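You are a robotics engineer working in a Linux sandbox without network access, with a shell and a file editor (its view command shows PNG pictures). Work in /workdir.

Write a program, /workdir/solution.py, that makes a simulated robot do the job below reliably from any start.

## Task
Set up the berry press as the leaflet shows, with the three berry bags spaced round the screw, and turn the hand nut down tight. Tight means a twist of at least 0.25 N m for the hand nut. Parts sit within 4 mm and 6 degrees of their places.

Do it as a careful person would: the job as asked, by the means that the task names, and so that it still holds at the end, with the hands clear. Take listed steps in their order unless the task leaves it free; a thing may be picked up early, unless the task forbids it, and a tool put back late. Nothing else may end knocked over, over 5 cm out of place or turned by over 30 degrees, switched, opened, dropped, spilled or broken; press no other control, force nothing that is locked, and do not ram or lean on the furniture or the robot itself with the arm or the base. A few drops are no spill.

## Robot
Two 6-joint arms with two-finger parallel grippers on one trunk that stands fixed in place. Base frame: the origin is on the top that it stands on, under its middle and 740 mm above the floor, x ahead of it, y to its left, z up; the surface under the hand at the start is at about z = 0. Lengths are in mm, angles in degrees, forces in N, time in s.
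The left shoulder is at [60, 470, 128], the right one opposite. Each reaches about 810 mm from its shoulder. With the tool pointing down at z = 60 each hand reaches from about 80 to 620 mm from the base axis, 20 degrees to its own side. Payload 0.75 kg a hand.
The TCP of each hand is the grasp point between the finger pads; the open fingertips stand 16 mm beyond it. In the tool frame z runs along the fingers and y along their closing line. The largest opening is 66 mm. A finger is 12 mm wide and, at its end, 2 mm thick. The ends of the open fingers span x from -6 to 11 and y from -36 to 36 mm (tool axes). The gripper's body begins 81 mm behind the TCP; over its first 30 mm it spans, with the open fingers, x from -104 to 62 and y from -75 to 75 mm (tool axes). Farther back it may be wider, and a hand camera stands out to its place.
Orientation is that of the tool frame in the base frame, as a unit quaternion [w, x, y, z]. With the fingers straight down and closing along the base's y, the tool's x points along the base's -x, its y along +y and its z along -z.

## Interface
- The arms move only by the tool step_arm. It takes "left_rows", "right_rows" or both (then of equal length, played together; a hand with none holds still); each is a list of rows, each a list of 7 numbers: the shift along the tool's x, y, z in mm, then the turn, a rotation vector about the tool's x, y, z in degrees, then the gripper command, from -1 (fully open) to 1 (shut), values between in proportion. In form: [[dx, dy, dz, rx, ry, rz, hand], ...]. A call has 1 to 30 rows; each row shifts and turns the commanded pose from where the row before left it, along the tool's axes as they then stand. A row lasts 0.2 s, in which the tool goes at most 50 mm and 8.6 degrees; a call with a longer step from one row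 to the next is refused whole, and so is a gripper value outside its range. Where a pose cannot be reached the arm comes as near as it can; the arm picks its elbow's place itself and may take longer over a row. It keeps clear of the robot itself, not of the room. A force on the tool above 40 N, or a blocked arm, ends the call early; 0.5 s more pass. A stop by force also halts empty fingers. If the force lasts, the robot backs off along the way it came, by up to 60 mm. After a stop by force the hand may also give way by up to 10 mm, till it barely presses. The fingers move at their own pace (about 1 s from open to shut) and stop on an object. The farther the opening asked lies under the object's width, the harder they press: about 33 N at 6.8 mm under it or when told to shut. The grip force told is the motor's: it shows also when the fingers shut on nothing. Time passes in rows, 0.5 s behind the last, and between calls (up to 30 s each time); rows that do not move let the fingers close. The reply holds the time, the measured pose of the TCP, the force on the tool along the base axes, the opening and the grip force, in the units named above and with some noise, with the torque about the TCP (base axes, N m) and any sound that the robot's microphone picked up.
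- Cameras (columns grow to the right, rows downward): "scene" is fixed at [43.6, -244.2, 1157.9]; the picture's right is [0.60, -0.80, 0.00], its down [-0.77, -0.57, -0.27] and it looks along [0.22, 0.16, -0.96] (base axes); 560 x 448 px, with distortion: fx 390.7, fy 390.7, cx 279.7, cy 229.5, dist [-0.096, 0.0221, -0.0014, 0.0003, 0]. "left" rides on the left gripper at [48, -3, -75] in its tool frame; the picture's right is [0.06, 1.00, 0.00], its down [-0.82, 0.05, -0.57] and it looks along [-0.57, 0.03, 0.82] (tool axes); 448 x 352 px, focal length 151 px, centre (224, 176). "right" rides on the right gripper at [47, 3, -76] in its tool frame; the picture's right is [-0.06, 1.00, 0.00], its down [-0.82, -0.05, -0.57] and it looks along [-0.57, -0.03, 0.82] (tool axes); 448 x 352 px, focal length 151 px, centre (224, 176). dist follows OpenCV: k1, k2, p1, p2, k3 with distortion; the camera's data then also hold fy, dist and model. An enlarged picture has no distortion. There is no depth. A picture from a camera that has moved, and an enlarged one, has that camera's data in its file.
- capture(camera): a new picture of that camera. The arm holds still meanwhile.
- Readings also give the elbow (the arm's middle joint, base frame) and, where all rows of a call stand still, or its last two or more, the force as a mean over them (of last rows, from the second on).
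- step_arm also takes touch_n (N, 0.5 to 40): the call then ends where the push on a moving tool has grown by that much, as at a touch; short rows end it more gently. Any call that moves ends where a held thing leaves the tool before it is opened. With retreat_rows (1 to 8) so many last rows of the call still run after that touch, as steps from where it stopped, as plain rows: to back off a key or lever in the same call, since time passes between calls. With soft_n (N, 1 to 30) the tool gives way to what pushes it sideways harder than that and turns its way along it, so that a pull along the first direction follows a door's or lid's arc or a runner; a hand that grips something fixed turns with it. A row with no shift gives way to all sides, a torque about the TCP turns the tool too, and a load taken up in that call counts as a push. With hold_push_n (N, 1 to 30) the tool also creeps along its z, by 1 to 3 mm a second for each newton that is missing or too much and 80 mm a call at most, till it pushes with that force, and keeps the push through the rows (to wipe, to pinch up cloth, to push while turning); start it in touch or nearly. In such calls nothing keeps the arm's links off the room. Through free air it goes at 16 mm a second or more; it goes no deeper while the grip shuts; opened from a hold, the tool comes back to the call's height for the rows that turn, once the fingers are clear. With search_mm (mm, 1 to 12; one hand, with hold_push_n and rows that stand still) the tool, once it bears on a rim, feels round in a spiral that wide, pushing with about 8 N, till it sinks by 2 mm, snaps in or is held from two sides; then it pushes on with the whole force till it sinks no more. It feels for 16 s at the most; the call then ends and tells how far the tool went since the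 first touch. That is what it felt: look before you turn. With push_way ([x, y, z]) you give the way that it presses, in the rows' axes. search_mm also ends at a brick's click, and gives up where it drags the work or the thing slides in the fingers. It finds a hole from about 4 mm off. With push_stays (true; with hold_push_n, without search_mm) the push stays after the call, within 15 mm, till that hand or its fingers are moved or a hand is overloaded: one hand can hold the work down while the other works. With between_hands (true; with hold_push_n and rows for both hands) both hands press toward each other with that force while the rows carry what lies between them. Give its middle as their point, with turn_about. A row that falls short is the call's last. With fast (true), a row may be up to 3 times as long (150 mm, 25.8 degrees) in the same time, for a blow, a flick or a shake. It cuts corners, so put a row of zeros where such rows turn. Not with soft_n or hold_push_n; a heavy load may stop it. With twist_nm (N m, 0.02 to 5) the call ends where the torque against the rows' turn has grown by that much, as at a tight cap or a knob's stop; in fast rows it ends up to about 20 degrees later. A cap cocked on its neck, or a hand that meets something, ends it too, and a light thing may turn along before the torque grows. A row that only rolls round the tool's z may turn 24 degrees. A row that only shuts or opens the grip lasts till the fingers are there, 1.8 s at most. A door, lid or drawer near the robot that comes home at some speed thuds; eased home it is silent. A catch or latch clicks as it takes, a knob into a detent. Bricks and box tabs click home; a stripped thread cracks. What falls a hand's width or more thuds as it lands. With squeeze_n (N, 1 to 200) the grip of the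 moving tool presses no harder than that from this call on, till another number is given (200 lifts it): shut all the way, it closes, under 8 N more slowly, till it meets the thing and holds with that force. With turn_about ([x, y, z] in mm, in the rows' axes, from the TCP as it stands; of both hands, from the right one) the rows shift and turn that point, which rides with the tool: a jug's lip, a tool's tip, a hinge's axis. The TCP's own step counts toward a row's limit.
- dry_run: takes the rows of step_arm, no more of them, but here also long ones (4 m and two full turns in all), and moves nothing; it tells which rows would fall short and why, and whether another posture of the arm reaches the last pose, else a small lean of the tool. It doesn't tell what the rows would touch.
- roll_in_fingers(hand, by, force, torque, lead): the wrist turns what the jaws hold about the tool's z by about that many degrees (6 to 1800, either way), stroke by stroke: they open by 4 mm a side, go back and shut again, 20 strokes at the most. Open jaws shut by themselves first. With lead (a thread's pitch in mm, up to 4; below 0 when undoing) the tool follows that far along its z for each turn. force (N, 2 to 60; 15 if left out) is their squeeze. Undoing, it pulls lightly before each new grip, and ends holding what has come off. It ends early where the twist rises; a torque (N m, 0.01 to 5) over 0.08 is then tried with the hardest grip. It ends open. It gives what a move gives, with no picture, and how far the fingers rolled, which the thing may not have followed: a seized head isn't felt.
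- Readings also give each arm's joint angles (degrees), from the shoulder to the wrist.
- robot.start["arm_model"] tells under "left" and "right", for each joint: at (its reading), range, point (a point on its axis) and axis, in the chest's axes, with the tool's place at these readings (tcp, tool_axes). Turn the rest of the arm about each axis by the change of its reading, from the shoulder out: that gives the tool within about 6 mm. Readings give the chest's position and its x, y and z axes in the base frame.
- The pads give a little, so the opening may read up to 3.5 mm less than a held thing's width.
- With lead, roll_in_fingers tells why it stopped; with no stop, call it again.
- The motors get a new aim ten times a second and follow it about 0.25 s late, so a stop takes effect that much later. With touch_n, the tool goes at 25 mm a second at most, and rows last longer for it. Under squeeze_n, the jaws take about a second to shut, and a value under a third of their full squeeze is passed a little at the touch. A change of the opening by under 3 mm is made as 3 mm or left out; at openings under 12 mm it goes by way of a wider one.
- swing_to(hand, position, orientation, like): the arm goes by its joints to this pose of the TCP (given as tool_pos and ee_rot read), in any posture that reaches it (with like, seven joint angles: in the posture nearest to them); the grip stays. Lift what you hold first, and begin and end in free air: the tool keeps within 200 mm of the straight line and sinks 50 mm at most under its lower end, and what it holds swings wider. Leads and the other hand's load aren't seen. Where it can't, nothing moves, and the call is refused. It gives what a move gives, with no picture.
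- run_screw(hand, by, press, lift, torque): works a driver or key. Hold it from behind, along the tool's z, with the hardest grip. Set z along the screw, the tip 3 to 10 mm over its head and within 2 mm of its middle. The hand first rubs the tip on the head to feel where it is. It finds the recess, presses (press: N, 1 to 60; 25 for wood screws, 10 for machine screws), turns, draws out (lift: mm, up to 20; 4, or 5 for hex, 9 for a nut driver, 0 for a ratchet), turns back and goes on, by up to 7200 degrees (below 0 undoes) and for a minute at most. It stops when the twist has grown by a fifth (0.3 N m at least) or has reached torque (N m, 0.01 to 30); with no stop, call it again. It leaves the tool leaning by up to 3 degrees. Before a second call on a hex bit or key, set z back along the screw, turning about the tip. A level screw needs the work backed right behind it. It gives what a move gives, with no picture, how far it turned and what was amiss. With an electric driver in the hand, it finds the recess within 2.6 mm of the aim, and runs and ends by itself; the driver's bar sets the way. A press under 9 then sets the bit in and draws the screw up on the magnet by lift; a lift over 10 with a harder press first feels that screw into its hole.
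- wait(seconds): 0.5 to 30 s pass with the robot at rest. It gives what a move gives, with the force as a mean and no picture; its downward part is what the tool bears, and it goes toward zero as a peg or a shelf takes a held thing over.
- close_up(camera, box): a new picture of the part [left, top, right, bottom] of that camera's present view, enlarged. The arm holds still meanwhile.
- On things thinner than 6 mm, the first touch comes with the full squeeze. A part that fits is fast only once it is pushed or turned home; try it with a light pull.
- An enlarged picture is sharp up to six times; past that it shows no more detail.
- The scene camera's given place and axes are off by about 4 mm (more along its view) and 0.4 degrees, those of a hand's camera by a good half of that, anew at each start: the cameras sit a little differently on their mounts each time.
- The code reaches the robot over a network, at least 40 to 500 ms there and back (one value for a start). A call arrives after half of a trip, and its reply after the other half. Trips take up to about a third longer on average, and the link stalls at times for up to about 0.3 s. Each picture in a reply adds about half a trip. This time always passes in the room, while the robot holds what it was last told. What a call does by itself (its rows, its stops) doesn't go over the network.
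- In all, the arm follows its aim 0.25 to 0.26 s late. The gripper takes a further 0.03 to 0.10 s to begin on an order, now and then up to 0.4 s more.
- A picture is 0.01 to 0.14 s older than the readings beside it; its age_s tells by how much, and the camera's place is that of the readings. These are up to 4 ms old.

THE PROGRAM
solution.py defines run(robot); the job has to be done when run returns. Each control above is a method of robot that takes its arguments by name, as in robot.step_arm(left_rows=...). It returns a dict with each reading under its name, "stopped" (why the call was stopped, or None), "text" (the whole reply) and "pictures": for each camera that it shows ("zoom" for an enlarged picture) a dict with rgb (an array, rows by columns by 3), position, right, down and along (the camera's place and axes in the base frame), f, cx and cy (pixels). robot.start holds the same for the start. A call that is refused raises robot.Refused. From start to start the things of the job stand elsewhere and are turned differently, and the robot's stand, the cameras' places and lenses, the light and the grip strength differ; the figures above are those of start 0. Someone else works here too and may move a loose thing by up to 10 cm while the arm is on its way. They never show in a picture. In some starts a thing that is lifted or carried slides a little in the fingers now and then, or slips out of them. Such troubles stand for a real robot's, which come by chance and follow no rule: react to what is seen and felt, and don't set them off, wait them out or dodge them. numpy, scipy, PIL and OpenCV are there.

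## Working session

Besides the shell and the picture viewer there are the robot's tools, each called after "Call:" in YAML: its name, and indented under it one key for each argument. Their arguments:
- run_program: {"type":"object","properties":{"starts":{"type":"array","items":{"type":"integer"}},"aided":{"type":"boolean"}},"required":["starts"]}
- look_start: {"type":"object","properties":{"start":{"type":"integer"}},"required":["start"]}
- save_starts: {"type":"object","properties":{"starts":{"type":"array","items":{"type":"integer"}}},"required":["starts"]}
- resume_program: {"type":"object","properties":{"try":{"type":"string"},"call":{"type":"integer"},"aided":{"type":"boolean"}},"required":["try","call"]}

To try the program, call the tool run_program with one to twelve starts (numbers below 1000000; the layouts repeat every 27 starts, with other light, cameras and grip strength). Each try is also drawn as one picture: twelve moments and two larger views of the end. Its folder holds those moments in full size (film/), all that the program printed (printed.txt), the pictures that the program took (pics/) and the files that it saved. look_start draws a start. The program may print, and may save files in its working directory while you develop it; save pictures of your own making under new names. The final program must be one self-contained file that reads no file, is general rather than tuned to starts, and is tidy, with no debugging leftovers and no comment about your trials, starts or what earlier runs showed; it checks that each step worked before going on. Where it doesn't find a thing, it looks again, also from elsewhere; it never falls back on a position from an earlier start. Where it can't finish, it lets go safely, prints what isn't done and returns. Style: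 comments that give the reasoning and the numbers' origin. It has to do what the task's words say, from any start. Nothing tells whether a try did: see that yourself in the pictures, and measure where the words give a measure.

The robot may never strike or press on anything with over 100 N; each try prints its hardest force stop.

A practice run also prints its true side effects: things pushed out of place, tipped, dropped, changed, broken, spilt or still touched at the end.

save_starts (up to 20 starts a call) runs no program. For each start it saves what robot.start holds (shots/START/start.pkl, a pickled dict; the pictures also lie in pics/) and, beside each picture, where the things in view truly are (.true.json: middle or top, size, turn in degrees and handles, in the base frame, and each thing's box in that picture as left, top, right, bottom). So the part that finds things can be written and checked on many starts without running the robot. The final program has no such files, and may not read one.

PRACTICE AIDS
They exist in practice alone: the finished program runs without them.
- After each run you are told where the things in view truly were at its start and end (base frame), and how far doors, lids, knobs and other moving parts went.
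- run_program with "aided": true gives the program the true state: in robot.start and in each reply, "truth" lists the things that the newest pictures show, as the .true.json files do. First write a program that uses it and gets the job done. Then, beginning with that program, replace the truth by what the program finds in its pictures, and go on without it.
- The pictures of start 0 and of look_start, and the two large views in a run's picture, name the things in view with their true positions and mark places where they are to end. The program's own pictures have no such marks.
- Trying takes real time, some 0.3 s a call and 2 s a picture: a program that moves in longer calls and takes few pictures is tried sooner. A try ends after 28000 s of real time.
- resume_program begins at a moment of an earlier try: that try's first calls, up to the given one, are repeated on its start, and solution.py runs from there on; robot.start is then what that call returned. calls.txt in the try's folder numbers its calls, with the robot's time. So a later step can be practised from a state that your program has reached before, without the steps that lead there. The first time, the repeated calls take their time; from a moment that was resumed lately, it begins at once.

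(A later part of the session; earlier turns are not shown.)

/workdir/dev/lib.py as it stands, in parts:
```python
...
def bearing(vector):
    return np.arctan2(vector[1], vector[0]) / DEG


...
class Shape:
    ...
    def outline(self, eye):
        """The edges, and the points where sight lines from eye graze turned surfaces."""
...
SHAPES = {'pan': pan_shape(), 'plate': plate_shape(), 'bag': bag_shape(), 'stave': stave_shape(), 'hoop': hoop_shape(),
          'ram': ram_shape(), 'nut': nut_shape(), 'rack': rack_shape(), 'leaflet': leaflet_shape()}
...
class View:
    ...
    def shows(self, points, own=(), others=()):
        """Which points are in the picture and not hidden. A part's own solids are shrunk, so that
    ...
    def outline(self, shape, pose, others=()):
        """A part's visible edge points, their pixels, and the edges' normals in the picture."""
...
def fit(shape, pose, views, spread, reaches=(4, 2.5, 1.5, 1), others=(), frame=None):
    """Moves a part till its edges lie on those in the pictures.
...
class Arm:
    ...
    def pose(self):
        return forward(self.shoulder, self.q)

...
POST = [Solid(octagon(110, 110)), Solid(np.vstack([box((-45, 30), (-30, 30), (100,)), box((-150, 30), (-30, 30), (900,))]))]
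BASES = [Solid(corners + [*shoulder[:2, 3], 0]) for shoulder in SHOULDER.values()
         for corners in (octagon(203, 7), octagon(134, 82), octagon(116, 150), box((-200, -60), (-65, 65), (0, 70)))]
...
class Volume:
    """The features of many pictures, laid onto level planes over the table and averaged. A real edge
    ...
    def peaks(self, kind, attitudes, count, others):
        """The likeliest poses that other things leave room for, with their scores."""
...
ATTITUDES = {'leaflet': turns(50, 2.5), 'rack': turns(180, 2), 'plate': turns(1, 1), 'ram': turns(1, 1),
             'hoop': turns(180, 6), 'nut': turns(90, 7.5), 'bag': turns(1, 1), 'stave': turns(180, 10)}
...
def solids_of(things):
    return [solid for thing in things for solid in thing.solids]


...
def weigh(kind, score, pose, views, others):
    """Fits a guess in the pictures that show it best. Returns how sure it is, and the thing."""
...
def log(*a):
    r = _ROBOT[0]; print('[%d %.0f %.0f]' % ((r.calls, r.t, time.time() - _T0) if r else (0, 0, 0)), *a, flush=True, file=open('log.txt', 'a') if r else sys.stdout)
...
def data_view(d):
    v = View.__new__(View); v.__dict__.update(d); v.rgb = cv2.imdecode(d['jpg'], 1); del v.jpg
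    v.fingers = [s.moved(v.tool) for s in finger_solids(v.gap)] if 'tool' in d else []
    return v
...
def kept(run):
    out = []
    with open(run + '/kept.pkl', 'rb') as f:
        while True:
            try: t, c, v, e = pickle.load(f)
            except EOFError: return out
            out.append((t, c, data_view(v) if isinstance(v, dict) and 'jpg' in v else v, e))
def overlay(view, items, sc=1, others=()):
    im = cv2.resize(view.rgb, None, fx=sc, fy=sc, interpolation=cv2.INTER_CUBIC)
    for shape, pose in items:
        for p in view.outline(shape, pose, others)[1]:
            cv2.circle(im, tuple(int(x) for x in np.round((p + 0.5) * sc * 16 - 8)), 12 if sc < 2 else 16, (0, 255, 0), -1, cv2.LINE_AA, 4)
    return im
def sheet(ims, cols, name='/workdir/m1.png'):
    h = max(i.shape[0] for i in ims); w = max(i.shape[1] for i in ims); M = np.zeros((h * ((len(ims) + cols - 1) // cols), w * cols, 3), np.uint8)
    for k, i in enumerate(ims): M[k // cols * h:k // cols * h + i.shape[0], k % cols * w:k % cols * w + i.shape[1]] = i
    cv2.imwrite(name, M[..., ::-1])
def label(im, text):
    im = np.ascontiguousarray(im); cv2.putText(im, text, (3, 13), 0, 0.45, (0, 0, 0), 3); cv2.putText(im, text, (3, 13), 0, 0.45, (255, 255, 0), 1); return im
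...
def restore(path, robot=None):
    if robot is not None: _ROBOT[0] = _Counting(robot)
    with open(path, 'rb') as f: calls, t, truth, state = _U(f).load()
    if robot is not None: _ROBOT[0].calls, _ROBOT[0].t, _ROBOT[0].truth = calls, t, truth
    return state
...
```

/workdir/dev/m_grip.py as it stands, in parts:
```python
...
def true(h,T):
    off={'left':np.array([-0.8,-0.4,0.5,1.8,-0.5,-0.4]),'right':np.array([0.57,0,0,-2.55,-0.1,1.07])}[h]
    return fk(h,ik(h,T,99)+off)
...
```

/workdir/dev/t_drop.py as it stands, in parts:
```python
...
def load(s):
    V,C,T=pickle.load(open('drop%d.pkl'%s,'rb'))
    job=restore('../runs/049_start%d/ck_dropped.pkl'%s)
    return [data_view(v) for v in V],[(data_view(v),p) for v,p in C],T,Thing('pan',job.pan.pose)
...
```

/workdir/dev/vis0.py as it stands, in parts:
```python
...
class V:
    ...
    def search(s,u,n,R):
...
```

```bash
cd /workdir && for r in 28 31 32 44; do echo "== $r"; awk '/MOVE stave/{exit} /MOVE bag/{p=1} p' runs/052_start$r/log.txt | grep -v "survey\|things\|miss \[\|CHECK\|pan again\|  pan 0\|found stave\|SOUND" | cut -c1-130 | sed 's/^\[\([0-9]*\) [0-9 ]*\]/\1/; s/  */ /g' | awk '/MOVE/{printf "\n"} {printf "%s | ", $0}' | cut -c1-900; echo; done
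```

```text
== 28

192 MOVE bag [461. 479. 25.] left ([0, 0, 31], 0, 0, 17) [160. 0. 0.] 2.2 True | 195 found 0.77 [ 0.81 0.18 -1.86 -0.05 -0.2 -0.01] T[ 1 -5 2] | 198 gap 41.0 6.0 [ 0.46 -0.27 -0.62] | 201 in hand 0.75 [ 0.33 0.2 -1.33 0.62 0.45 0. ] T[-2 -2 0] | 203 in hand 0.79 [-0.02 -0.02 -0.35 -0.4 -0.09 0. ] T[-2 -1 0] | 208 seated [ 0.02 -0.21 0.55] | 211 found 0.82 [ 0.43 0.67 -1. 0.19 -0.21 0.01] T[-3 -1 1] | 
211 MOVE bag [161. -0. 24.] right ([0, 0, 31], 0, 20, 17) 1 2.2 False | 214 found 0.09 [ 5.49 -13.04 0.29 -0.01 -0. 0.01] T[-98 32 1] | 214 MISHAP the bag is not seen where it should be | 230 in press 0.23 [18.05 -9.91 -0.44 0.08 -0.2 0. ] T[-293 80 -48] | 
327 MOVE bag [79. 35. 26.] right ([0, 0, 31], 0, -20, 17) 1 10.0 False | 329 found 0.70 [-0.01 -0.41 0.65 0.11 0.04 -0. ] T[-2 -1 -1] | 332 gap 41.8 2.7 [ 0.56 -0.66 -3.73] | 335 DROP bag [84.62 33.92 44.3 ] | 336 MISHAP dropped on purpose | 352 in press 0.20 [ 8.74 -9.55 7.3 -1.57 8.16 0.37] T[-285 74 -56] tilt 0/8 | 
449 MOVE bag [84. 34. 25.] right ([0, 0, 31], 0, 45, 17) 1 10.4 False | 451 found 0.85 [ 0.08 -0.92 0.56 -0.12 0.01 -0.01] T[-1 -2 -1] | 454 gap 41.8 2.8 [ 1.17 0.43 -2.11] | 457 in hand 0.77 [ 0.81 0.75 -0.66 -0.23 1.36 0.21] T[-3 -4 -1] | 459 in hand 0.79 [ 0.29 0.01 0.09 0.11 -1.1 -0.1 ] T[-3 -4 -1] | 464 seated [0.28 1.41 0.56] | 467 found 0.86 [ 2.92 -1.34 0.79 -0.05 -0.07 -0.01] T[-2 -4 -1] | 467 MISHAP the bag is off its place and will be set anew | 
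467 MOVE bag [371. -23. 75.] left ([0, 0, 26], 0, 60, 17) 2 6.8 False | 470 found 0.89 [ 0.05 -0.62 -0.52 -0.12 0.06 0.01] T[-2 -3 0] | 473 gap 42.5 4.5 [-0.64 -0.04 -2.81] | 477 in hand 0.68 [-0.7 -0.07 -0.59 0.06 -0.46 -0.1 ] T[-2 -3 -1] | 479 in hand 0.66 [-0.06 0.03 0.12 -0.05 -0.3 0.08] T[-1 -2 -1] | 484 seated [ 0.18 -0.34 1.33] | 487 found 0.77 [-0.18 0.77 0.58 0.05 0.08 -0.18] T[-1 -2 0] | 
487 MOVE bag [ 73. 216. 25.] left ([0, 0, 31], 0, 0, 17) [160. 0. 0.] 2.4 True | 489 found 0.83 [ 0.35 0.43 -1.09 0.04 -0.05 -0. ] T[-1 -1 1] | 493 gap 41.8 4.0 [-1.77 -0.09 -0.64] | 496 in hand 0.85 [-1.18 -0.07 -1.32 -0.75 0.23 -0. ] T[-2 -1 -1] | 498 in hand 0.81 [-0.06 0.01 0.02 0.12 0.11 -0. ] T[-2 -2 0] | 505 seated [-0.05 -0.57 0.33] | 508 found 0.84 [-0.04 -0.18 0.46 0.15 -0.21 -0.03] T[-2 -1 0] | 
508 MOVE bag [160. 0. 25.] right ([0, 0, 31], 0, 20, 17) 1 2.3 False | 511 found 0.84 [ 0.53 -0.66 0.61 0.11 -0.08 -0.03] T[-2 -2 -1] | 514 gap 41.8 4.1 [ 0.14 -0.49 -1.34] | 517 in hand 0.80 [ 1.91 0.9 -0.49 0.28 -0.29 -0.14] T[-3 -4 -1] | 519 in hand 0.80 [ 0. 0.16 0.06 0.09 -0.07 -0.03] T[-2 -3 -1] | 526 seated [0.69 0.86 0.45] | 529 found 0.76 [ 3.29 -1.97 1.24 -0.12 0.04 0. ] T[-3 -4 -1] | 529 MISHAP the bag is off its place and will be set anew | 
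529 MOVE bag [372. -23. 75.] right ([0, 0, 31], 0, 20, 17) 1 6.7 False | 531 found 0.84 [-0.13 0.38 -0.79 -0.02 -0.01 0. ] T[-2 -4 0] | 534 gap 41.8 3.5 [-0.71 -0.41 -3.75] | 537 in hand 0.84 [ 2.05 0.9 -1.04 0.48 -0.15 -0.19] T[-3 -3 -1] | 539 in hand 0.79 [-0.05 0.06 -0.03 0.21 -0.09 -0.07] T[-3 -4 -1] | 545 seated [0.62 1.4 0.73] | 548 found 0.78 [ 3.68 -0.83 1.01 -0.15 -0. 0.04] T[-3 -3 -1] | 548 MISHAP the bag is off its place and will be set anew | 
548 MOVE bag [372. -23. 75.] right ([0, 0, 31], 0, 20, 17) 1 6.9 False | 550 found 0.82 [ 0.13 0.57 -0.59 -0.1 0.04 0.02] T[-2 -3 0] | 553 gap 41.8 4.4 [-0.3 -0.16 -1.96] | 556 in hand 0.79 [ 1.74 0.95 -0.33 -0.03 0.05 0. ] T[-3 -4 -1] | 558 in hand 0.77 [ 0.2 0.25 -0.18 0.61 -0.34 -0.21] T[-3 -4 -1] | 562 seated [-0.09 0.53 0.33] | 565 found 0.83 [ 2.19 -0.46 1.24 0.13 0.08 -0.01] T[-3 -3 -1] | 
565 MOVE bag [259. 257. 26.] left ([0, 0, 31], 0, 20, 17) 0 2.4 False | 568 found 0.76 [ 0.93 0.1 0.01 -0.16 -0.04 -0.05] T[-1 -2 -1] | 571 gap 41.4 2.7 [-0.55 -0.6 -0.73] | 574 in hand 0.84 [-0.15 0.05 0.51 -0.4 -0.19 0.15] T[-3 -3 0] | 576 in hand 0.86 [-0.08 0.01 0.06 0. 0.16 -0. ] T[-2 -2 0] | 581 seated [0.11 0.12 0.43] | 584 found 0.86 [ 0.16 0.55 0.06 -0.1 0.06 -0.02] T[-3 -3 0] | 

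== 31

292 MOVE bag [136. 102. 25.] left ([0, 0, 31], 0, 20, 17) 2 2.3 False | 295 found 0.80 [-0.04 -0.11 -0.48 0.18 0.16 0.05] T[2 0 0] | 298 gap 42.0 3.1 [-0.21 0.2 0.16] | 301 in hand 0.82 [-0.04 -0.56 -0.56 0.27 -0.16 -0.04] T[ 2 -1 0] | 303 in hand 0.81 [ 0.11 0.11 -0.33 0.38 -0.36 -0.14] T[ 2 -1 0] | 308 seated [-0.32 -0.63 0.88] | 311 found 0.88 [1.22 0.38 0.38 0.16 0.11 0.02] T[ 2 -1 0] | 
311 MOVE bag [126. -39. 25.] right ([0, 0, 31], 0, 20, 17) 1 2.2 False | 314 found 0.82 [ 0.62 0.49 1.25 0.1 0.09 -0.04] T[ 2 0 -2] | 317 gap 41.8 4.1 [-0.77 -0.66 -0.86] | 320 DROP bag [338.74 -60. 115.46] | 321 MISHAP dropped on purpose | 331 still 0.91 [ 1.16 0.52 0.8 0.08 0.06 -0.3 ] | 331 in press 0.32 [-17.33 -8.13 10.62 -0.38 6.38 0.11] T[ 40 22 -10] tilt 0/6 | 337 in press 0.32 [-11. 16.29 16.32 0.35 -0.04 0. ] T[ -7 42 -16] | 435 found bag 1.62 0.77 [ 340.16 -191.56 19.72] lean 91 | 442 found bag 1.67 0.74 [ 340.28 -191.68 19.58] lean 92 | 
442 MOVE bag [ 340. -192. 20.] right ([0, 0, 26], 0, 90, 17) 0 17.1 False | 444 found 0.89 [ 0.14 0.89 -0.07 1.59 0.97 0.4 ] T[ 2 -1 1] tilt 91/92 | 447 gap 42.0 3.7 [ 0.34 -1.14 -1.63] | 451 in hand 0.71 [-1.14 0.62 -1.73 0.02 -1.05 0.32] T[ 3 -1 0] | 453 in hand 0.67 [-0.47 -0.48 1.58 -0.05 0.59 0.09] T[ 2 -1 -1] | 457 seated [-0.12 0.98 2.35] | 460 found 0.86 [ 1.17 -0.28 0.8 -0.01 -0.07 -0.01] T[2 0 0] | 
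460 MOVE bag [197. 250. 26.] right ([0, 0, 26], 0, 60, 17) 1 8.6 False | 463 found 0.84 [-0.64 0.03 -0.24 -0.02 0.1 0.49] T[3 0 0] | 467 gap 42.0 4.5 [-1.24 -0.16 -2.84] | 470 in hand 0.63 [-1.43 0.13 -0.11 0.04 -0.67 -0.08] T[ 2 -1 -1] | 472 in hand 0.62 [-0.05 0.03 -0. 0.07 -0.59 -0.12] T[ 3 -2 -1] | 479 seated [1.08 0.69 2.34] | 482 found 0.87 [-1.98 -2.55 1.34 -0.06 0.07 -3.06] T[ 2 0 -1] | 482 MISHAP the bag is off its place and will be set anew | 
482 MOVE bag [346. -36. 75.] right ([0, 0, 31], 0, 20, 17) 1 5.7 False | 484 found 0.88 [ 0.97 -0.24 -0.68 0.09 0.08 0.07] T[ 2 -1 0] | 487 gap 41.2 5.7 [-0.05 -1.28 -1.68] | 490 in hand 0.87 [-1.46 -0.01 -0.12 -0.59 -0.32 0.21] T[ 2 -1 0] | 492 in hand 0.88 [-0.07 0.05 0.14 0.19 -0.01 -0.07] T[ 2 -1 0] | 498 seated [0.23 0.06 1.07] | 501 found 0.86 [-2.61 -1.07 1.02 0.05 0.03 -0.01] T[2 0 0] | 

== 32

172 MOVE bag [125. -6. 25.] left ([0, 0, 31], 0, 20, 17) 2 2.3 False | 175 found 0.89 [ 0.44 -0.39 -0.8 -0.12 -0.08 0.01] T[5 0 1] | 178 gap 41.0 4.2 [ 0.31 0.41 -2.82] | 181 in hand 0.83 [-0.89 0.42 -1.31 -0.23 -1.08 0.08] T[ 4 0 -1] | 183 in hand 0.88 [-0.22 -0. 0.2 -0.22 0.43 0.08] T[4 1 0] | 189 seated [ 0.17 -0.36 0.54] | 192 found 0.88 [0.22 0.64 0.85 0.3 0.09 0.09] T[ 4 0 -1] | 
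192 MOVE bag [129. 142. 25.] right ([0, 0, 31], 0, 20, 17) 0 2.2 False | 195 found 0.84 [-0.14 0.44 -0.14 -0.12 0.02 -0. ] T[ 4 -1 0] | 199 gap 41.7 2.2 [-1.1 -1.73 -5.2 ] | 202 in hand 0.85 [ 0.93 1.32 -0.22 -0.87 -0.53 0.23] T[4 0 0] | 204 in hand 0.83 [-0.03 0.05 -0.1 -0.04 -0.33 0.02] T[4 0 1] | 208 seated [0.52 0.13 1.03] | 211 found 0.85 [ 1.19 -0.9 0.94 0.09 0.11 0.05] T[4 0 0] | 
211 MOVE bag [206. 226. 24.] left ([0, 0, 31], 0, 0, 17) [190. 90. 0.] 2.2 True | 214 found 0.86 [-0.56 -1.4 -1.29 -0.06 0.14 0.02] T[ 4 -1 2] | 217 gap 41.0 4.0 [ 0.64 -0.83 0.64] | 220 DROP bag [200.64 178.5 93.04] | 221 MISHAP dropped on purpose | 231 still 0.86 [-0.36 1.02 0.81 0.06 -0.01 -1.28] | 231 still 0.85 [ 1.09 -0.81 0.91 -0.04 -0.02 1.83] | 328 found bag 1.62 0.72 [179.77 178.64 20.66] lean 95 | 335 found bag 1.65 0.70 [179.77 178.12 20.18] lean 93 | 
335 MOVE bag [180. 178. 20.] left ([0, 0, 26], 0, 90, 17) [112.39 17.61 23.68] 18.3 True | 337 found 0.85 [ 1.91 0.25 0.26 0.05 -1.46 0.13] T[ 4 -1 2] tilt 95/92 | 340 gap 41.8 3.8 [ 0.36 -1.29 0.27] | 344 in hand 0.78 [-0.61 -0.01 -0.49 -0. 0.5 -0.03] T[ 4 -1 0] tilt 98/96 | 346 in hand 0.78 [-0.06 0.03 0.26 0. 0.29 0.18] T[ 4 -1 1] tilt 98/96 | 350 seated [-0.57 0.57 -1.29] | 353 found 0.87 [ 2.76 2.92 -0.57 1.21 -4.38 0.05] T[4 0 0] tilt 95/91 | 
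353 MOVE bag [131. 2. 21.] right ([0, 0, 31], 0, 45, 17) 1 6.4 False | 356 found 0.92 [-0.45 -0.64 0.14 -0.61 3.3 -0.03] T[4 0 1] tilt 95/94 | 359 gap 41.7 3.8 [ 1.05 -0.04 -2.1 ] | 363 in hand 0.80 [-0.29 1.42 -0.8 -0.06 0.89 0.21] T[5 0 0] | 365 in hand 0.80 [-0.2 0.05 0.14 0.02 -0.1 -0.01] T[ 5 0 -1] | 370 seated [0.57 0.52 1.35] | 373 found 0.89 [ 1.02 -2.85 1.2 -0.05 -0.02 -0.02] T[ 5 0 -1] | 373 MISHAP the bag is off its place and will be set anew | 
373 MOVE bag [360. -13. 75.] right ([0, 0, 31], 0, 20, 17) 1 6.9 False | 375 found 0.86 [-0.21 0.37 -1.81 0.06 0.1 0.11] T[5 1 1] | 378 gap 41.7 4.2 [-0.62 0.02 -2.68] | 381 in hand 0.85 [-0.18 1.43 -1.8 0.12 0.02 -0.03] T[4 0 0] | 383 in hand 0.86 [-0.02 0.03 -0.06 0.07 -0.12 -0.03] T[5 0 0] | 387 seated [0.41 0.19 1.09] | 390 found 0.83 [ 1.55 -2.08 1.2 0.09 -0.04 -0.03] T[ 5 0 -1] | 

== 44

174 MOVE bag [116. 77. 25.] left ([0, 0, 31], 0, 20, 17) 2 2.8 False | 177 found 0.86 [-7.38 1.54 -0.38 0.16 0.02 -0.02] T[ 3 10 0] | 180 gap 0.0 4.8 [ 1.45 1.68 -1.57] | 180 MISHAP the fingers shut to 0 mm on the bag | 196 in press 0.27 [-0.21 -0.07 14.96 -0.12 -0.03 -0. ] T[-130 151 -64] | 
295 MOVE bag [113. 139. 25.] left ([0, 0, 31], 0, 20, 17) 2 2.9 False | 297 found 0.83 [-0.4 0.17 0.26 0.03 0.03 -0. ] T[ 3 1 -1] | 300 gap 41.8 3.1 [-0.38 0.74 -0.32] | 303 DROP bag [229.51 50.95 117.23] | 304 MISHAP dropped on purpose | 320 in press 0.28 [ 0.1 0.02 15.04 -0.23 -0.33 -0. ] T[-69 82 -64] tilt 180/0 | 419 found bag 1.54 0.64 [278.2 5.71 34.34] lean 3 | 425 found bag 1.59 0.67 [278.53 5.33 32.9 ] lean 2 | 
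425 MOVE bag [279. 5. 33.] left ([0, 0, 31], 0, 20, 17) 2 2.8 False | 427 found 0.77 [-0.18 -0.13 -1.79 -0.15 -0. -0.53] T[ 4 1 -6] tilt 180/2 | 430 gap 41.5 4.9 [ 0.41 0.21 -1.83] | 433 in hand 0.82 [ 1.29 -0.02 4.56 -0.03 -0.29 0.01] T[ 3 1 -2] tilt 177/0 | 435 in hand 0.81 [ 0.14 -0.03 -0.62 0.81 -0.44 -0.29] T[ 3 1 -2] tilt 177/1 | 441 seated [0.08 0.07 2.22] | 444 found 0.76 [ 0.68 -0.78 5.54 -0.08 -0.01 -0.01] T[ 3 1 -5] tilt 180/0 | 444 MISHAP the bag is off its place and will be set anew | 
444 MOVE bag [351. -76. 79.] right ([0, 0, 31], 0, 10, 17) 2 6.7 False | 447 found 0.77 [-0.16 -0.25 0.14 0.08 0.16 -0.03] T[ 3 1 -5] tilt 180/0 | 450 gap 41.3 4.0 [-0.49 0.37 -1.26] | 453 in hand 0.79 [ 1.5 -1.82 -1.28 0.07 0.08 0.02] T[ 3 1 -7] tilt 180/0 | 455 in hand 0.75 [ 0.22 -0.04 1.91 0.08 -0.68 -0.02] T[ 3 1 -5] tilt 180/1 | 459 seated [1.05 0.81 4.57] | 459 MISHAP the bag stays 5 mm above its place | 478 in press 0.28 [10.62 -9.36 10.32 6.17 4.65 0.12] T[-147 145 -59] tilt 0/8 | 577 found bag 1.61 0.64 [ 428.03 -360.62 37.09] lean 2 | 584 found bag 1.63 0.66 [ 429.06 -359.59 32.11] lean 0 | 
584 MOVE bag [217. 74. 26.] left ([0, 0, 31], 0, 20, 17) 2 3.2 False | 587 found 0.86 [ 0.08 -0.07 -0.54 0.13 0.04 -0. ] T[4 1 0] | 590 gap 41.3 5.1 [-0.26 0.85 -2.67] | 593 in hand 0.88 [-0.1 0.27 0.8 0.04 0.22 -0.01] T[ 4 1 -1] | 595 in hand 0.82 [-0.06 -0.03 0.06 0.08 0.01 -0.03] T[3 0 0] | 603 seated [-0.08 -1.05 0.18] | 606 found 0.85 [ 0.83 -1.54 1.55 -0.06 0.2 -0.03] T[ 4 0 -1] | 
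606 MOVE bag [ 429. -360. 32.] right ([0, 0, 31], 0, 20, 17) 1 2.3 False | 609 found 0.75 [ 1.11 -0.12 -1.2 0.1 -0.12 0.09] T[ 3 2 -6] tilt 180/0 | 612 gap 41.0 3.7 [-0.08 -1.63 -1.16] | 615 in hand 0.75 [ 2.46 -0.1 -4.15 -0.19 -0.04 0.07] T[ 5 5 -9] tilt 179/1 | 617 in hand 0.79 [-3.27 -1.74 5.55 0.47 -0.42 -0.39] T[ 4 1 -5] tilt 180/1 | 621 seated [0.98 0.34 3.05] | 624 found 0.76 [-1.61 0.82 5.72 -0.09 -0.1 1.78] T[ 4 0 -5] tilt 180/0 | 624 MISHAP the bag is off its place and will be set anew | 
624 MOVE bag [ 352. -139. 79.] right ([0, 0, 31], 0, 10, 17) 1 6.2 False | 626 found 0.75 [-0.13 -0.07 2.49 -0.02 -0.02 -0.04] T[ 4 0 -8] tilt 180/0 | 629 gap 41.3 3.3 [ 0.08 -1.54 -4.39] | 632 in hand 0.79 [-1.77 -1.33 -0.76 1.99 0.14 -0.28] T[ 4 2 -9] tilt 180/2 | 634 in hand 0.84 [-0.4 -0.61 -0.08 -1.16 0.1 0.28] T[ 3 1 -9] tilt 178/1 | 638 seated [1.2 1.37 5.11] | 638 MISHAP the bag stays 5 mm above its place | 651 still 0.83 [ 0.5 -1.43 -0.03 -0.02 0.11 -0.03] | 657 in press 0.31 [-15.35 16.09 10.24 -3.85 2.5 -0.03] T[ -7 41 -10] tilt 0/5 | 755 found bag 1.51 0.65 [ 459.41 -361.24 35.05] lean 2 | 762 found bag 1.58 0.63 [ 459.12 -361.46 34.54] lean 2 | 
762 MOVE bag [ 459. -361. 35.] right ([0, 0, 31], 0, 20, 17) 1 2.4 False | 764 found 0.72 [ 1. 0.17 -3.23 -0.05 -0.07 0.15] T[ 3 1 -6] tilt 180/2 | 767 gap 41.5 3.5 [-0.09 0.4 -0.62] | 768 MISHAP the right arm was stopped: stopped in row 8 (right hand): the held thing left the tool; the commanded pose  | 778 still 0.85 [ 0.64 -1.52 0.83 -0. 0.1 -0.85] | 784 in press 0.25 [-10.01 14.22 16.84 -0.29 -0.02 0. ] T[ -6 46 -16] | 882 found bag 1.76 0.75 [ 445.76 -324.81 20.45] lean 94 | 889 found bag 1.81 0.74 [ 445.46 -325.02 20.78] lean 94 | 
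889 MOVE bag [ 445. -325. 21.] right ([0, 0, 31], 0, -45, 17) 1 6.5 False | 891 found 0.85 [-0.8 -0.7 -0.1 -0.48 -0.65 0.02] T[3 2 1] tilt 95/95 | 894 gap 41.0 3.8 [-0.58 -1.26 -3.15] | 897 in hand 0.78 [ 1.23 -1.35 -2.35 0.51 -0.45 0.72] T[ 4 1 -4] | 899 in hand 0.86 [-2.42 -0.05 2.49 -0.5 0.52 -0.48] T[ 4 1 -1] | 905 seated [ 0.44 -0.03 0.83] | 908 found 0.82 [ 1.74 0.65 -0.63 -0.19 -0.26 -0.01] T[3 1 1] | 
908 MOVE bag [138. 316. 25.] left ([0, 0, 31], 0, 30, 17) 0 4.0 False | 911 found 0.88 [-0.09 -0.56 0.04 0.08 -0.18 -0. ] T[4 0 0] | 914 gap 42.0 2.8 [-0.25 -0.39 -0.91] | 917 in hand 0.81 [ 2.61 0.52 0.59 1.89 -0.26 -1.06] T[5 0 0] tilt 4/2 | 919 in hand 0.86 [-0.14 0.3 0.41 0.81 0.82 -0.4 ] T[5 0 0] tilt 2/2 | 923 seated [0. 0.65 0.45] | 926 found 0.90 [ 1.29 -0.11 0.27 0.03 0.01 0. ] T[3 1 0] | 
```

```bash
cd /workdir && cat > dev/t_reg.py <<'E'
import glob,re,sys,numpy as np
np.set_printoptions(precision=2,suppress=True)
def vec(s): return np.array(s.split(),float)
rows=[]
for r in sorted(glob.glob('/workdir/runs/0[3-9][0-9]_*/log.txt')):
    if int(r.split('/')[3][:3])<int(sys.argv[2]): continue
    cur=None
    for l in open(r):
        m=re.search(r'MOVE (\w+) \[.*?\] \w+ \(\[.*?\], (-?\d+), (-?\d+)[^)]*\) (\S+)',l)
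        if m: cur=dict(kind=m.group(1),t=int(m.group(3)),h=np.zeros(3),seated=None,press=not m.group(4).startswith('['),n=0); continue
        if not cur: continue
        m=re.search(r'in hand \S+ \[(.*?)\]',l)
        if m: cur['h']+=vec(m.group(1))[:3]
        m=re.search(r'seated \[(.*?)\]',l)
        if m: cur['seated']=vec(m.group(1))
        if 'MISHAP' in l: cur=None; continue
        m=re.search(r'  found ([01]\.\d+) \[(.*?)\]',l)
        if m and cur['seated'] is not None:
            if cur['kind']==sys.argv[1] and 'tilt' not in l:
                t=np.radians(cur['t']); h=cur['h']; rows.append([-h[0]*np.cos(t)+h[2]*np.sin(t),h[1],-h[0]*np.sin(t)-h[2]*np.cos(t),*vec(m.group(2))[:3],cur['t'],cur['press'],np.hypot(*cur['seated'][:2])])
            cur=None
R=np.array(rows); print(len(R)); small=np.linalg.norm(R[:,:3],axis=1)<4.5
print('large',R[~small][:,:7])
R=R[small]
for k in (0,1):
    A=np.c_[R[:,k],np.ones(len(R))]; c=np.linalg.lstsq(A,R[:,3+k],rcond=None)[0]
    print('axis',k,'corr mean/sd',R[:,k].mean().round(2),R[:,k].std().round(2),'fit',c,'rms now',np.sqrt((R[:,3+k]**2).mean()).round(2),'without',np.sqrt(((R[:,3+k]+R[:,k])**2).mean()).round(2))
print('now',np.percentile(np.hypot(R[:,3],R[:,4]),[50,90,97,100]),'without',np.percentile(np.hypot(R[:,3]+R[:,0],R[:,4]+R[:,1]),[50,90,97,100]))
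E
python3 dev/t_reg.py bag 39; sed -n '/^def bag/,/^def /p' src/b_shapes.py | head -30; grep -n "bag\|BAG" src/b_shapes.py
```

```text
117
large [[  2.6   -0.62   4.95   1.01   0.56   1.04  45.  ]
 [  2.12  -0.69  -5.05  -0.05  -0.53   2.88  20.  ]
 [ -7.45   0.41   5.26  -0.3   -0.33   3.22  20.  ]
 [ -5.13   1.3    4.99   0.12  -1.34   1.24  20.  ]
 [  0.11   0.85   5.14   1.14  -2.61   1.71  20.  ]
 [  6.66  -1.05  12.86   2.95   1.42   0.97  20.  ]
 [  0.92   2.02   5.35   1.11  -0.77   1.79  20.  ]
 [  0.02   0.2   11.89   0.47   3.06  -0.7  -30.  ]]
axis 0 corr mean/sd -0.27 1.06 fit [-0.59  0.37] rms now 1.3 without 1.13
axis 1 corr mean/sd 0.24 0.8 fit [-0.74 -0.19] rms now 1.17 without 0.97
now [1.36 2.85 3.74 4.07] without [1.22 2.13 2.94 3.34]
def bag_shape():
    shape = Shape(3).turned([(17, 0), (20.3, 4.5), (21.6, 12), (21.6, 30), (20.7, 38), (18.7, 44), (12.6, BAG_TOP)])
    for radius, z in ((19, 8), (20.5, 23), (20.5, 33), (16, 45)):
        shape.tint(ring(radius, z, 12), PINK, 0.5)
    return shape.circle(17, 0).circle(12.6, BAG_TOP - 0.3)


def stave_shape():
117:PLATE_TOP, BAG_TOP, STAVE_SHOULDER, STAVE_TOP, HOOP_TOP, RAM_TOP = 2.5, 50.0, 90.0, 108.0, 16.0, 56.0
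136:def bag_shape():
137:    shape = Shape(3).turned([(17, 0), (20.3, 4.5), (21.6, 12), (21.6, 30), (20.7, 38), (18.7, 44), (12.6, BAG_TOP)])
140:    return shape.circle(17, 0).circle(12.6, BAG_TOP - 0.3)
189:SHAPES = {'pan': pan_shape(), 'plate': plate_shape(), 'bag': bag_shape(), 'stave': stave_shape(), 'hoop': hoop_shape(),
```

```bash
cd /workdir/dev && cat > t_d.py <<'E'
from lib import *
def views(run,call):
    V=[]
    with open('/workdir/runs/%s/kept.pkl'%run,'rb') as f:
        while True:
            try: t,c,v,e=pickle.load(f)
            except EOFError: break
            if t=='survey' and c==call: V.append(data_view(v))
            if c>call: break
    return V
if __name__=='__main__':
    job=restore('/workdir/runs/052_start30/ck_14.pkl'); known=[job.pan]+job.fitted+[t for t in job.loose]
    ims=[]
    for call in (153,751,1081):
        V=views('052_start30',call); print(call,len(V))
        vol=Volume(V,solids_of(t for t in known if t.kind!='leaflet')+POST+BASES)
        for s,p in vol.peaks('hoop',ATTITUDES['hoop'],3,known):
            w,th=weigh('hoop',s,p,V,known); print('  %.3f %.2f'%(s,w),p[:3,3],bearing(p[:,0]), th.pose[:3,3], bearing(th.pose[:,0]))
            if norm(p[:2,3]-[223,-289])<20:
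                mid=th.middle; shape=SHAPES['hoop']; solids=solids_of(known)+POST+BASES
                near = sorted((view for view in V if view.shows(mid[None])[0]), key=lambda view: norm(view.pose[:3, 3] - mid))[:9]
                near.sort(key=lambda view: -len(view.outline(shape, th.pose, solids)[0]) * view.f / norm(view.pose[:3, 3] - mid))
                print([tuple(np.round(fit(shape, th.pose, [view], [0.5] * 3 + [0.1] * 3, (2, 1.5), solids)[1:],2).tolist()) for view in near])
                ims+=[overlay(v,[(shape,th.pose)]) for v in near[:3]]
    sheet(ims[:6],3)
E
python3 t_d.py; grep "found hoop" ../runs/0[45]*/log.txt | awk '{print $1,$7,$8}' | head -20
```

```text
153 72
  0.134 0.79 [ 222. -288.    0.] 54.0 [ 223.58 -288.58   -0.65] 57.08744905332607
[(0.74, 334.0), (0.83, 334.0), (0.72, 334.0), (0.89, 334.0), (0.75, 334.0), (0.69, 210.0), (0.76, 197.0), (0.93, 199.0), (0.67, 167.0)]
  0.075 0.21 [ 698. -474.    0.] 18.0 [ 698.56 -474.8    -0.58] -51.478525317161015
  0.070 0.27 [ 696. -210.    0.] 72.0 [ 695.4  -210.59   -0.34] 36.04642510342913
751 156
  0.142 0.48 [ 220. -288.    0.] 54.0 [ 219.55 -287.87   -0.64] 54.640673713636104
[(0.44, 334.0), (0.41, 334.0), (0.42, 303.0), (0.53, 304.0), (0.57, 231.0), (0.58, 210.0), (0.55, 206.0), (0.55, 203.0), (0.5, 192.0)]
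  0.085 0.25 [ 698. -474.    0.] 18.0 [ 696.36 -474.2    -0.23] -51.30950814012141
  0.084 0.21 [ 696. -328.    0.] 12.0 [ 695.27 -329.13   -0.08] 21.703736538092855
1081 150
  0.132 0.43 [ 220. -288.    0.] 54.0 [ 220.14 -288.05    0.34] 54.62100090813332
[(0.42, 334.0), (0.41, 317.0), (0.44, 312.0), (0.49, 268.0), (0.34, 208.0), (0.43, 208.0), (0.38, 202.0), (0.53, 177.0), (0.36, 173.0)]
  0.086 0.21 [ 696. -298.    0.] -6.0 [ 695.25 -298.2    -0.13] -19.228787073861344
  0.085 0.22 [ 698. -470.    0.] 12.0 [ 697.61 -470.29   -0.19] -53.322012454526565
../runs/040_start8/log.txt:[1493 0.65 [
../runs/040_start8/log.txt:[1503 0.69 [
../runs/040_start8/log.txt:[1617 0.69 [
../runs/040_start8/log.txt:[1617 0.69 [
../runs/040_start8/log.txt:[1617 0.69 [
../runs/040_start8/log.txt:[1719 0.69 [
../runs/040_start8/log.txt:[1738 0.69 [
../runs/040_start8/log.txt:[2398 0.67 [
../runs/044_start8/log.txt:[152 0.70 [
../runs/044_start8/log.txt:[165 0.70 [
../runs/044_start8/log.txt:[659 0.70 [
../runs/044_start8/log.txt:[665 0.70 [
../runs/044_start8/log.txt:[772 0.69 [
../runs/044_start8/log.txt:[778 0.69 [
../runs/044_start8/log.txt:[1111 0.65 [
../runs/044_start8/log.txt:[1231 0.69 [
../runs/044_start8/log.txt:[1237 0.69 [
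../runs/044_start8/log.txt:[1344 0.68 [
../runs/044_start8/log.txt:[1683 0.68 [
../runs/044_start8/log.txt:[1689 0.68 [
```

View /workdir/m1.png

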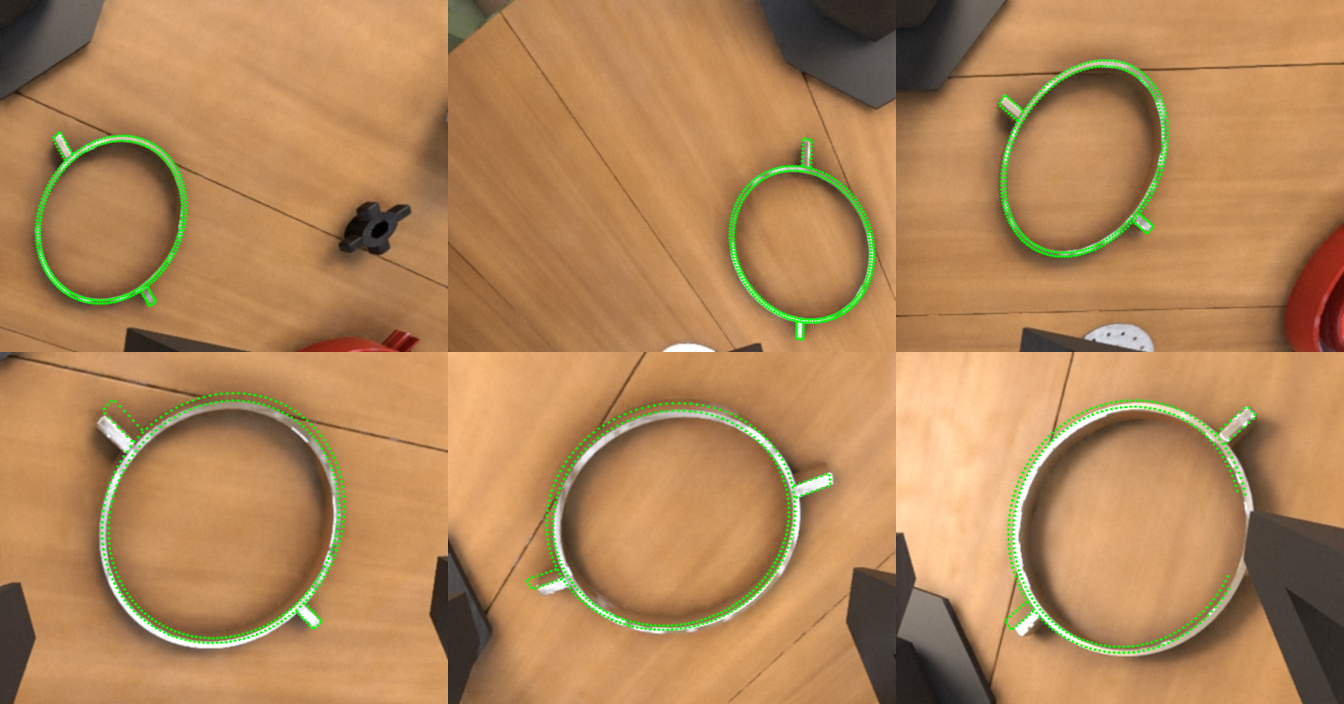

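```bash
cd /workdir && sed -n 112,192p src/b_shapes.py
```

```text
# The parts' sizes were measured in enlarged pictures from calibrated hand cameras.
# Each part's origin is in the middle of its foot; the pan's x points along its spout.
PAN_TOP, SOCKET_FLOOR, SOCKET_RADIUS, SCREW_TOP = 46.1, 30.0, 67.13, 170.0
PLATE_TOP, BAG_TOP, STAVE_SHOULDER, STAVE_TOP, HOOP_TOP, RAM_TOP = 2.5, 50.0, 90.0, 108.0, 16.0, 56.0
PINK, GREY = 3, 4       # the colours' layers in a survey


def pan_shape():
    shape = Shape(6).turned([(104, 0), (104, 42)], outline=False).turned([(82, 30), (82, PAN_TOP)], outline=False)
    shape.turned([(7.6, PAN_TOP), (7.6, SCREW_TOP)]).block(box((100, 124), (-11, 11), (20, 42)), edges=False)
    shape.circle(104, 42).circle(98.9, 42).circle(82.05, PAN_TOP).circle(6.1, SCREW_TOP)
    for k in range(10):
        shape.loop(carry(rz(36 * k), box((59.9, 74.36), (-16.75, 16.75), (PAN_TOP,))[[0, 1, 3, 2]]))
    return shape


def plate_shape():
    shape = Shape(4).turned([(57, 0), (57, PLATE_TOP)]).turned([(12.5, PLATE_TOP), (12.5, 19.5)])
    shape.circle(57, PLATE_TOP).circle(12.5, PLATE_TOP).circle(12.5, 19.5).circle(8.65, 19.5)
    return shape.tint(ring(40, PLATE_TOP, 12), GREY, 0.3).tint(ring(68, 0, 12), GREY, -0.3)


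def bag_shape():
    shape = Shape(3).turned([(17, 0), (20.3, 4.5), (21.6, 12), (21.6, 30), (20.7, 38), (18.7, 44), (12.6, BAG_TOP)])
    for radius, z in ((19, 8), (20.5, 23), (20.5, 33), (16, 45)):
        shape.tint(ring(radius, z, 12), PINK, 0.5)
    return shape.circle(17, 0).circle(12.6, BAG_TOP - 0.3)


def stave_shape():
    """x runs through the thickness. The foot has a chamfer of 2 mm, the tenon a taper."""
    shape = Shape(4).block(box((-7, 7), (-16.5, 16.5), (2, STAVE_SHOULDER)))
    return shape.block(np.vstack([box((-3, 3), (-11, 11), (STAVE_SHOULDER, 102)), box((-1.2, 1.2), (-7, 7), (STAVE_TOP,))]))


def hoop_shape():
    """x runs through the lugs. Only the top face is seen well, as the sides mirror the table."""
    shape = Shape(3).circle(76.4, HOOP_TOP, 150).circle(72.7, HOOP_TOP, 150)
    wall = np.vstack([carry(rz(side * 9), box((72.5, 76.7), (0,), (0, HOOP_TOP))) for side in (-1, 1)])
    for k in range(20):
        shape.block(carry(rz(18 * k), wall), edges=False)
    for turn in (rz(0), rz(180)):
        lug = carry(turn, box((76, 98.2), (-4, 4), (0, HOOP_TOP)))
        shape.block(lug, edges=False).line(lug[1], lug[5]).line(lug[5], lug[7]).line(lug[7], lug[3])
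    return shape


def ram_shape():
    shape = Shape(4).turned([(56.2, 0), (56.2, 16)]).turned([(19, 16), (19, RAM_TOP)])
    return shape.circle(56.2, 0).circle(56.2, 16).circle(19, 16).circle(19, RAM_TOP).circle(8.9, RAM_TOP)


def nut_shape():
    shape = Shape(3).turned([(16, 0), (16, 23.8)]).circle(16, 0).circle(16, 23.8).circle(8.2, 23.8)
    for k in range(4):
        shape.block(carry(rz(90 * k), box((15, 28.4), (-5.4, 5.4), (9.3, 22.5))))
    return shape


def rack_shape():
    shape = Shape(8).block(box((-54, 54), (-100, 100), (0, 23.8)))
    for x, y in itertools.product((-26, 26), range(-76, 77, 38)):
        shape.loop(box((x - 17.4, x + 17.4), (y - 7.9, y + 7.9), (23.8,))[[0, 1, 3, 2]])
    return shape


def leaflet_shape():
    """An A3 sheet that leans back by 30 degrees on a stand; the origin is under its front edge."""
    shape = Shape(8).block(np.vstack([box((0, 190), (-210, 210), (0,)), box((148,), (-210, 210), (257,))]), edges=False)
    shape.line((0, -210, 0), (0, 210, 0)).line((0, -210, 0), (74, -210, 128)).line((0, 210, 0), (74, 210, 128))
    across = np.linspace(-200, 200, 12)
    return shape.tint(box((9,), across, (15,)), GREY, 1).tint(box((-12,), across, (0,)), GREY, -1) \
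                .tint(box((9, 19), (-200, 200), (15,)), GREY, 0.5).tint(box((9, 19), (-222, 222), (15,)), GREY, -0.5)


SHAPES = {'pan': pan_shape(), 'plate': plate_shape(), 'bag': bag_shape(), 'stave': stave_shape(), 'hoop': hoop_shape(),
          'ram': ram_shape(), 'nut': nut_shape(), 'rack': rack_shape(), 'leaflet': leaflet_shape()}
```

```bash
cd /workdir/dev && cat > t_e.py <<'E'
from lib import *
import glob
out=[]
for run in sorted(glob.glob('/workdir/runs/05[12]_*')+glob.glob('/workdir/runs/048_*')):
    with open(run+'/kept.pkl','rb') as f:
        while True:
            try: t,c,v,e=pickle.load(f)
            except EOFError: break
            if t in('find','hand') and e[0]=='hoop': out.append((run[14:],t,c,v,e))
pickle.dump(out,open('/tmp/hoops.pkl','wb')); print(len(out))
ims=[label(overlay(data_view(v),[(SHAPES['hoop'],e[1])]),'%s %s %d'%(r,t,c)) for r,t,c,v,e in out if r=='052_start30' or r=='052_start44' and c<1326]
sheet([cv2.resize(i,None,fx=.75,fy=.75,interpolation=cv2.INTER_AREA) for i in ims],4)
E
python3 t_e.py
```

```text
71
```

View /workdir/m1.png

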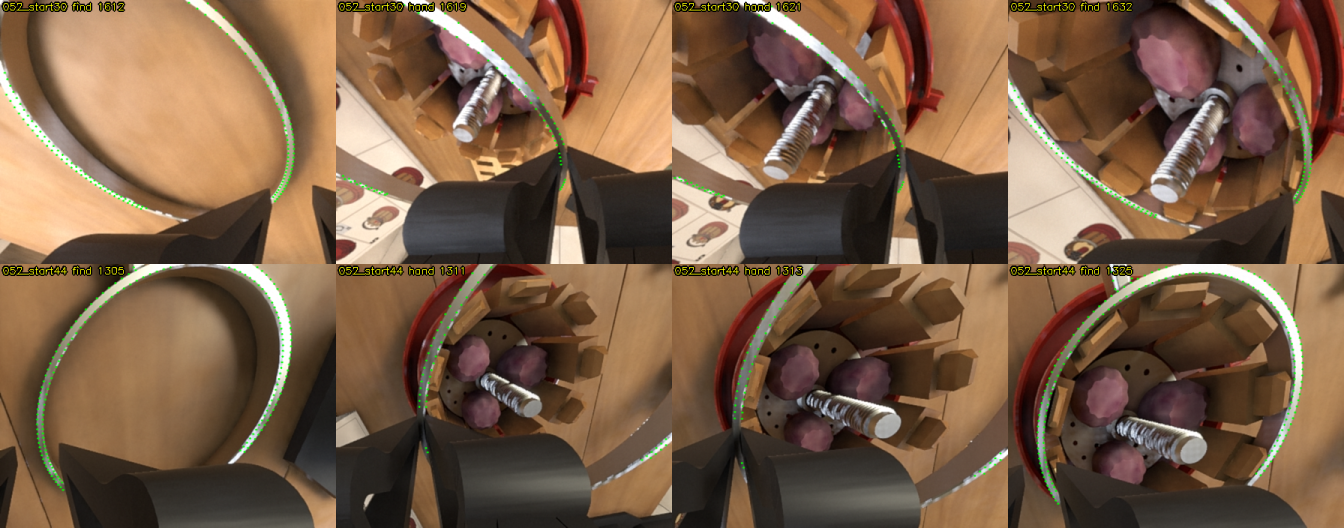

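```bash
cd /workdir/dev && grep -h "MOVE hoop" ../runs/05[12]_*/log.txt ../runs/048_*/log.txt | cut -d' ' -f4- | tr -s ' ' | cut -c1-90 | head -30; cat > t_e2.py <<'E'
from lib import *
out=pickle.load(open('/tmp/hoops.pkl','rb'))
ims=[label(overlay(data_view(v),[(SHAPES['hoop'],e[1])]),'%s %s %d'%(r,t,c)) for r,t,c,v,e in out if r=='051_start33' and c>800 or r in('052_start31','052_start36')]
sheet([cv2.resize(i,None,fx=.7,fy=.7,interpolation=cv2.INTER_AREA) for i in ims[:12]],4)
E
python3 t_e2.py; grep -n "UNSURVEYED =" -B2 -A2 ../src/*.py; python3 -c "
import json,glob
print(json.load(open(glob.glob('/workdir/shots/1/**/*.true.json',recursive=True)[0])))" | cut -c1-500
```

```text
MOVE hoop [ 245. -504. 6.] right ([60.0, -44.0, 12.0], -126, 0, 17) 0 12.0 False
MOVE hoop [ 253. -387. 7.] right ([60.0, -44.0, 12.0], -126, 0, 17) 0 13.1 False
MOVE hoop [ 305. -446. 7.] right ([60.0, -44.0, 12.0], -126, 0, 17) 0 12.7 False
MOVE hoop [ 130. -266. 8.] right ([60.0, -44.0, 12.0], -126, 0, 17) 0 11.4 False
MOVE hoop [ 110. -283. 7.] right ([23.0, -70.0, 12.0], -162, 0, 17) 0 12.5 False
MOVE hoop [ 275. -324. 7.] right ([23.0, -70.0, 12.0], -162, 0, 17) 0 11.2 False
MOVE hoop [ 190. -244. 8.] right ([23.0, -70.0, 12.0], -162, 0, 17) 0 11.2 False
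MOVE hoop [ 223. -289. 8.] right ([23.0, -70.0, 12.0], -162, 20, 17) 0 16.8 False
MOVE hoop [ 156. -233. 7.] right ([23.0, -70.0, 12.0], -162, 0, 17) 0 12.1 False
MOVE hoop [ 296. -312. 7.] right ([60.0, -44.0, 12.0], -126, 0, 17) 0 11.7 False
MOVE hoop [ 288. -362. 8.] right ([23.0, -70.0, 12.0], -162, 0, 17) 0 10.5 False
MOVE hoop [ 268. -496. 8.] right ([23.0, 70.0, 12.0], 162, 0, 17) 0 10.1 False
MOVE hoop [ 334. -108. 128.] right ([23.0, -70.0, 12.0], -162, 0, 17) 0 14.2 False
MOVE hoop [ 333. -100. 128.] right ([23.0, 70.0, 12.0], 162, 0, 17) 0 13.0 False
MOVE hoop [335. -99. 128.] right ([23.0, -70.0, 12.0], -162, 0, 17) 0 15.1 False
MOVE hoop [ 335. -106. 128.] right ([60.0, 44.0, 12.0], 126, 0, 17) 0 14.2 False
MOVE hoop [ 335. -108. 128.] right ([60.0, 44.0, 12.0], 126, 0, 17) 0 13.9 False
MOVE hoop [ 335. -106. 128.] right ([60.0, -44.0, 12.0], -126, 0, 17) 0 14.8 False
MOVE hoop [ 329. -105. 128.] right ([23.0, -70.0, 12.0], 18, 0, 17) 0 14.2 False
MOVE hoop [ 187. -240. 8.] right ([23.0, -70.0, 12.0], -162, 20) 0 17.9 False
MOVE hoop [ 307. -523. 8.] right ([23.0, -70.0, 12.0], -162, 0) 0 10.2 False
MOVE hoop [ 296. -311. 7.] right ([23.0, -70.0, 12.0], -162, 0) 0 11.9 False
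MOVE hoop [ 288. -362. 8.] right ([23.0, -70.0, 12.0], -162, 0) 0 11.1 False
../src/f_calib.py-4-
../src/f_calib.py-5-# Until the table has been surveyed, the arms stay above the screw and before the leaflet.
../src/f_calib.py:6:UNSURVEYED = [Solid(box((-100, 130), (-700, 700), (0, 112))), Solid(box((130, 800), (-700, 700), (0, 175))),
../src/f_calib.py-7-              Solid(box((560, 800), (-400, 620), (0, 290)))] + walls()
../src/f_calib.py-8-PLATFORM = at(z=PAN_TOP)
{'time_s': 0.0, 'things': [{'name': 'press pan', 'centre': [339.0, 1.0, 85.0], 'size': [208.0, 228.0, 170.0], 'yaw': -90.0, 'tilt': 0, 'foot_top_z': [0.0, 170.0], 'box': [272, 197, 354, 276]}, {'name': 'drain plate', 'centre': [453.0, -380.0, 10.0], 'size': [114.0, 111.0, 20.0], 'yaw': -4.0, 'tilt': 0, 'foot_top_z': [0.0, 20.0], 'box': [429, 290, 475, 335]}, {'name': 'berry bag', 'centre': [462.0, 475.0, 25.0], 'size': [43.0, 42.0, 50.0], 'yaw': 123.0, 'tilt': 0, 'foot_top_z': [0.0, 50.0], 'box'
```

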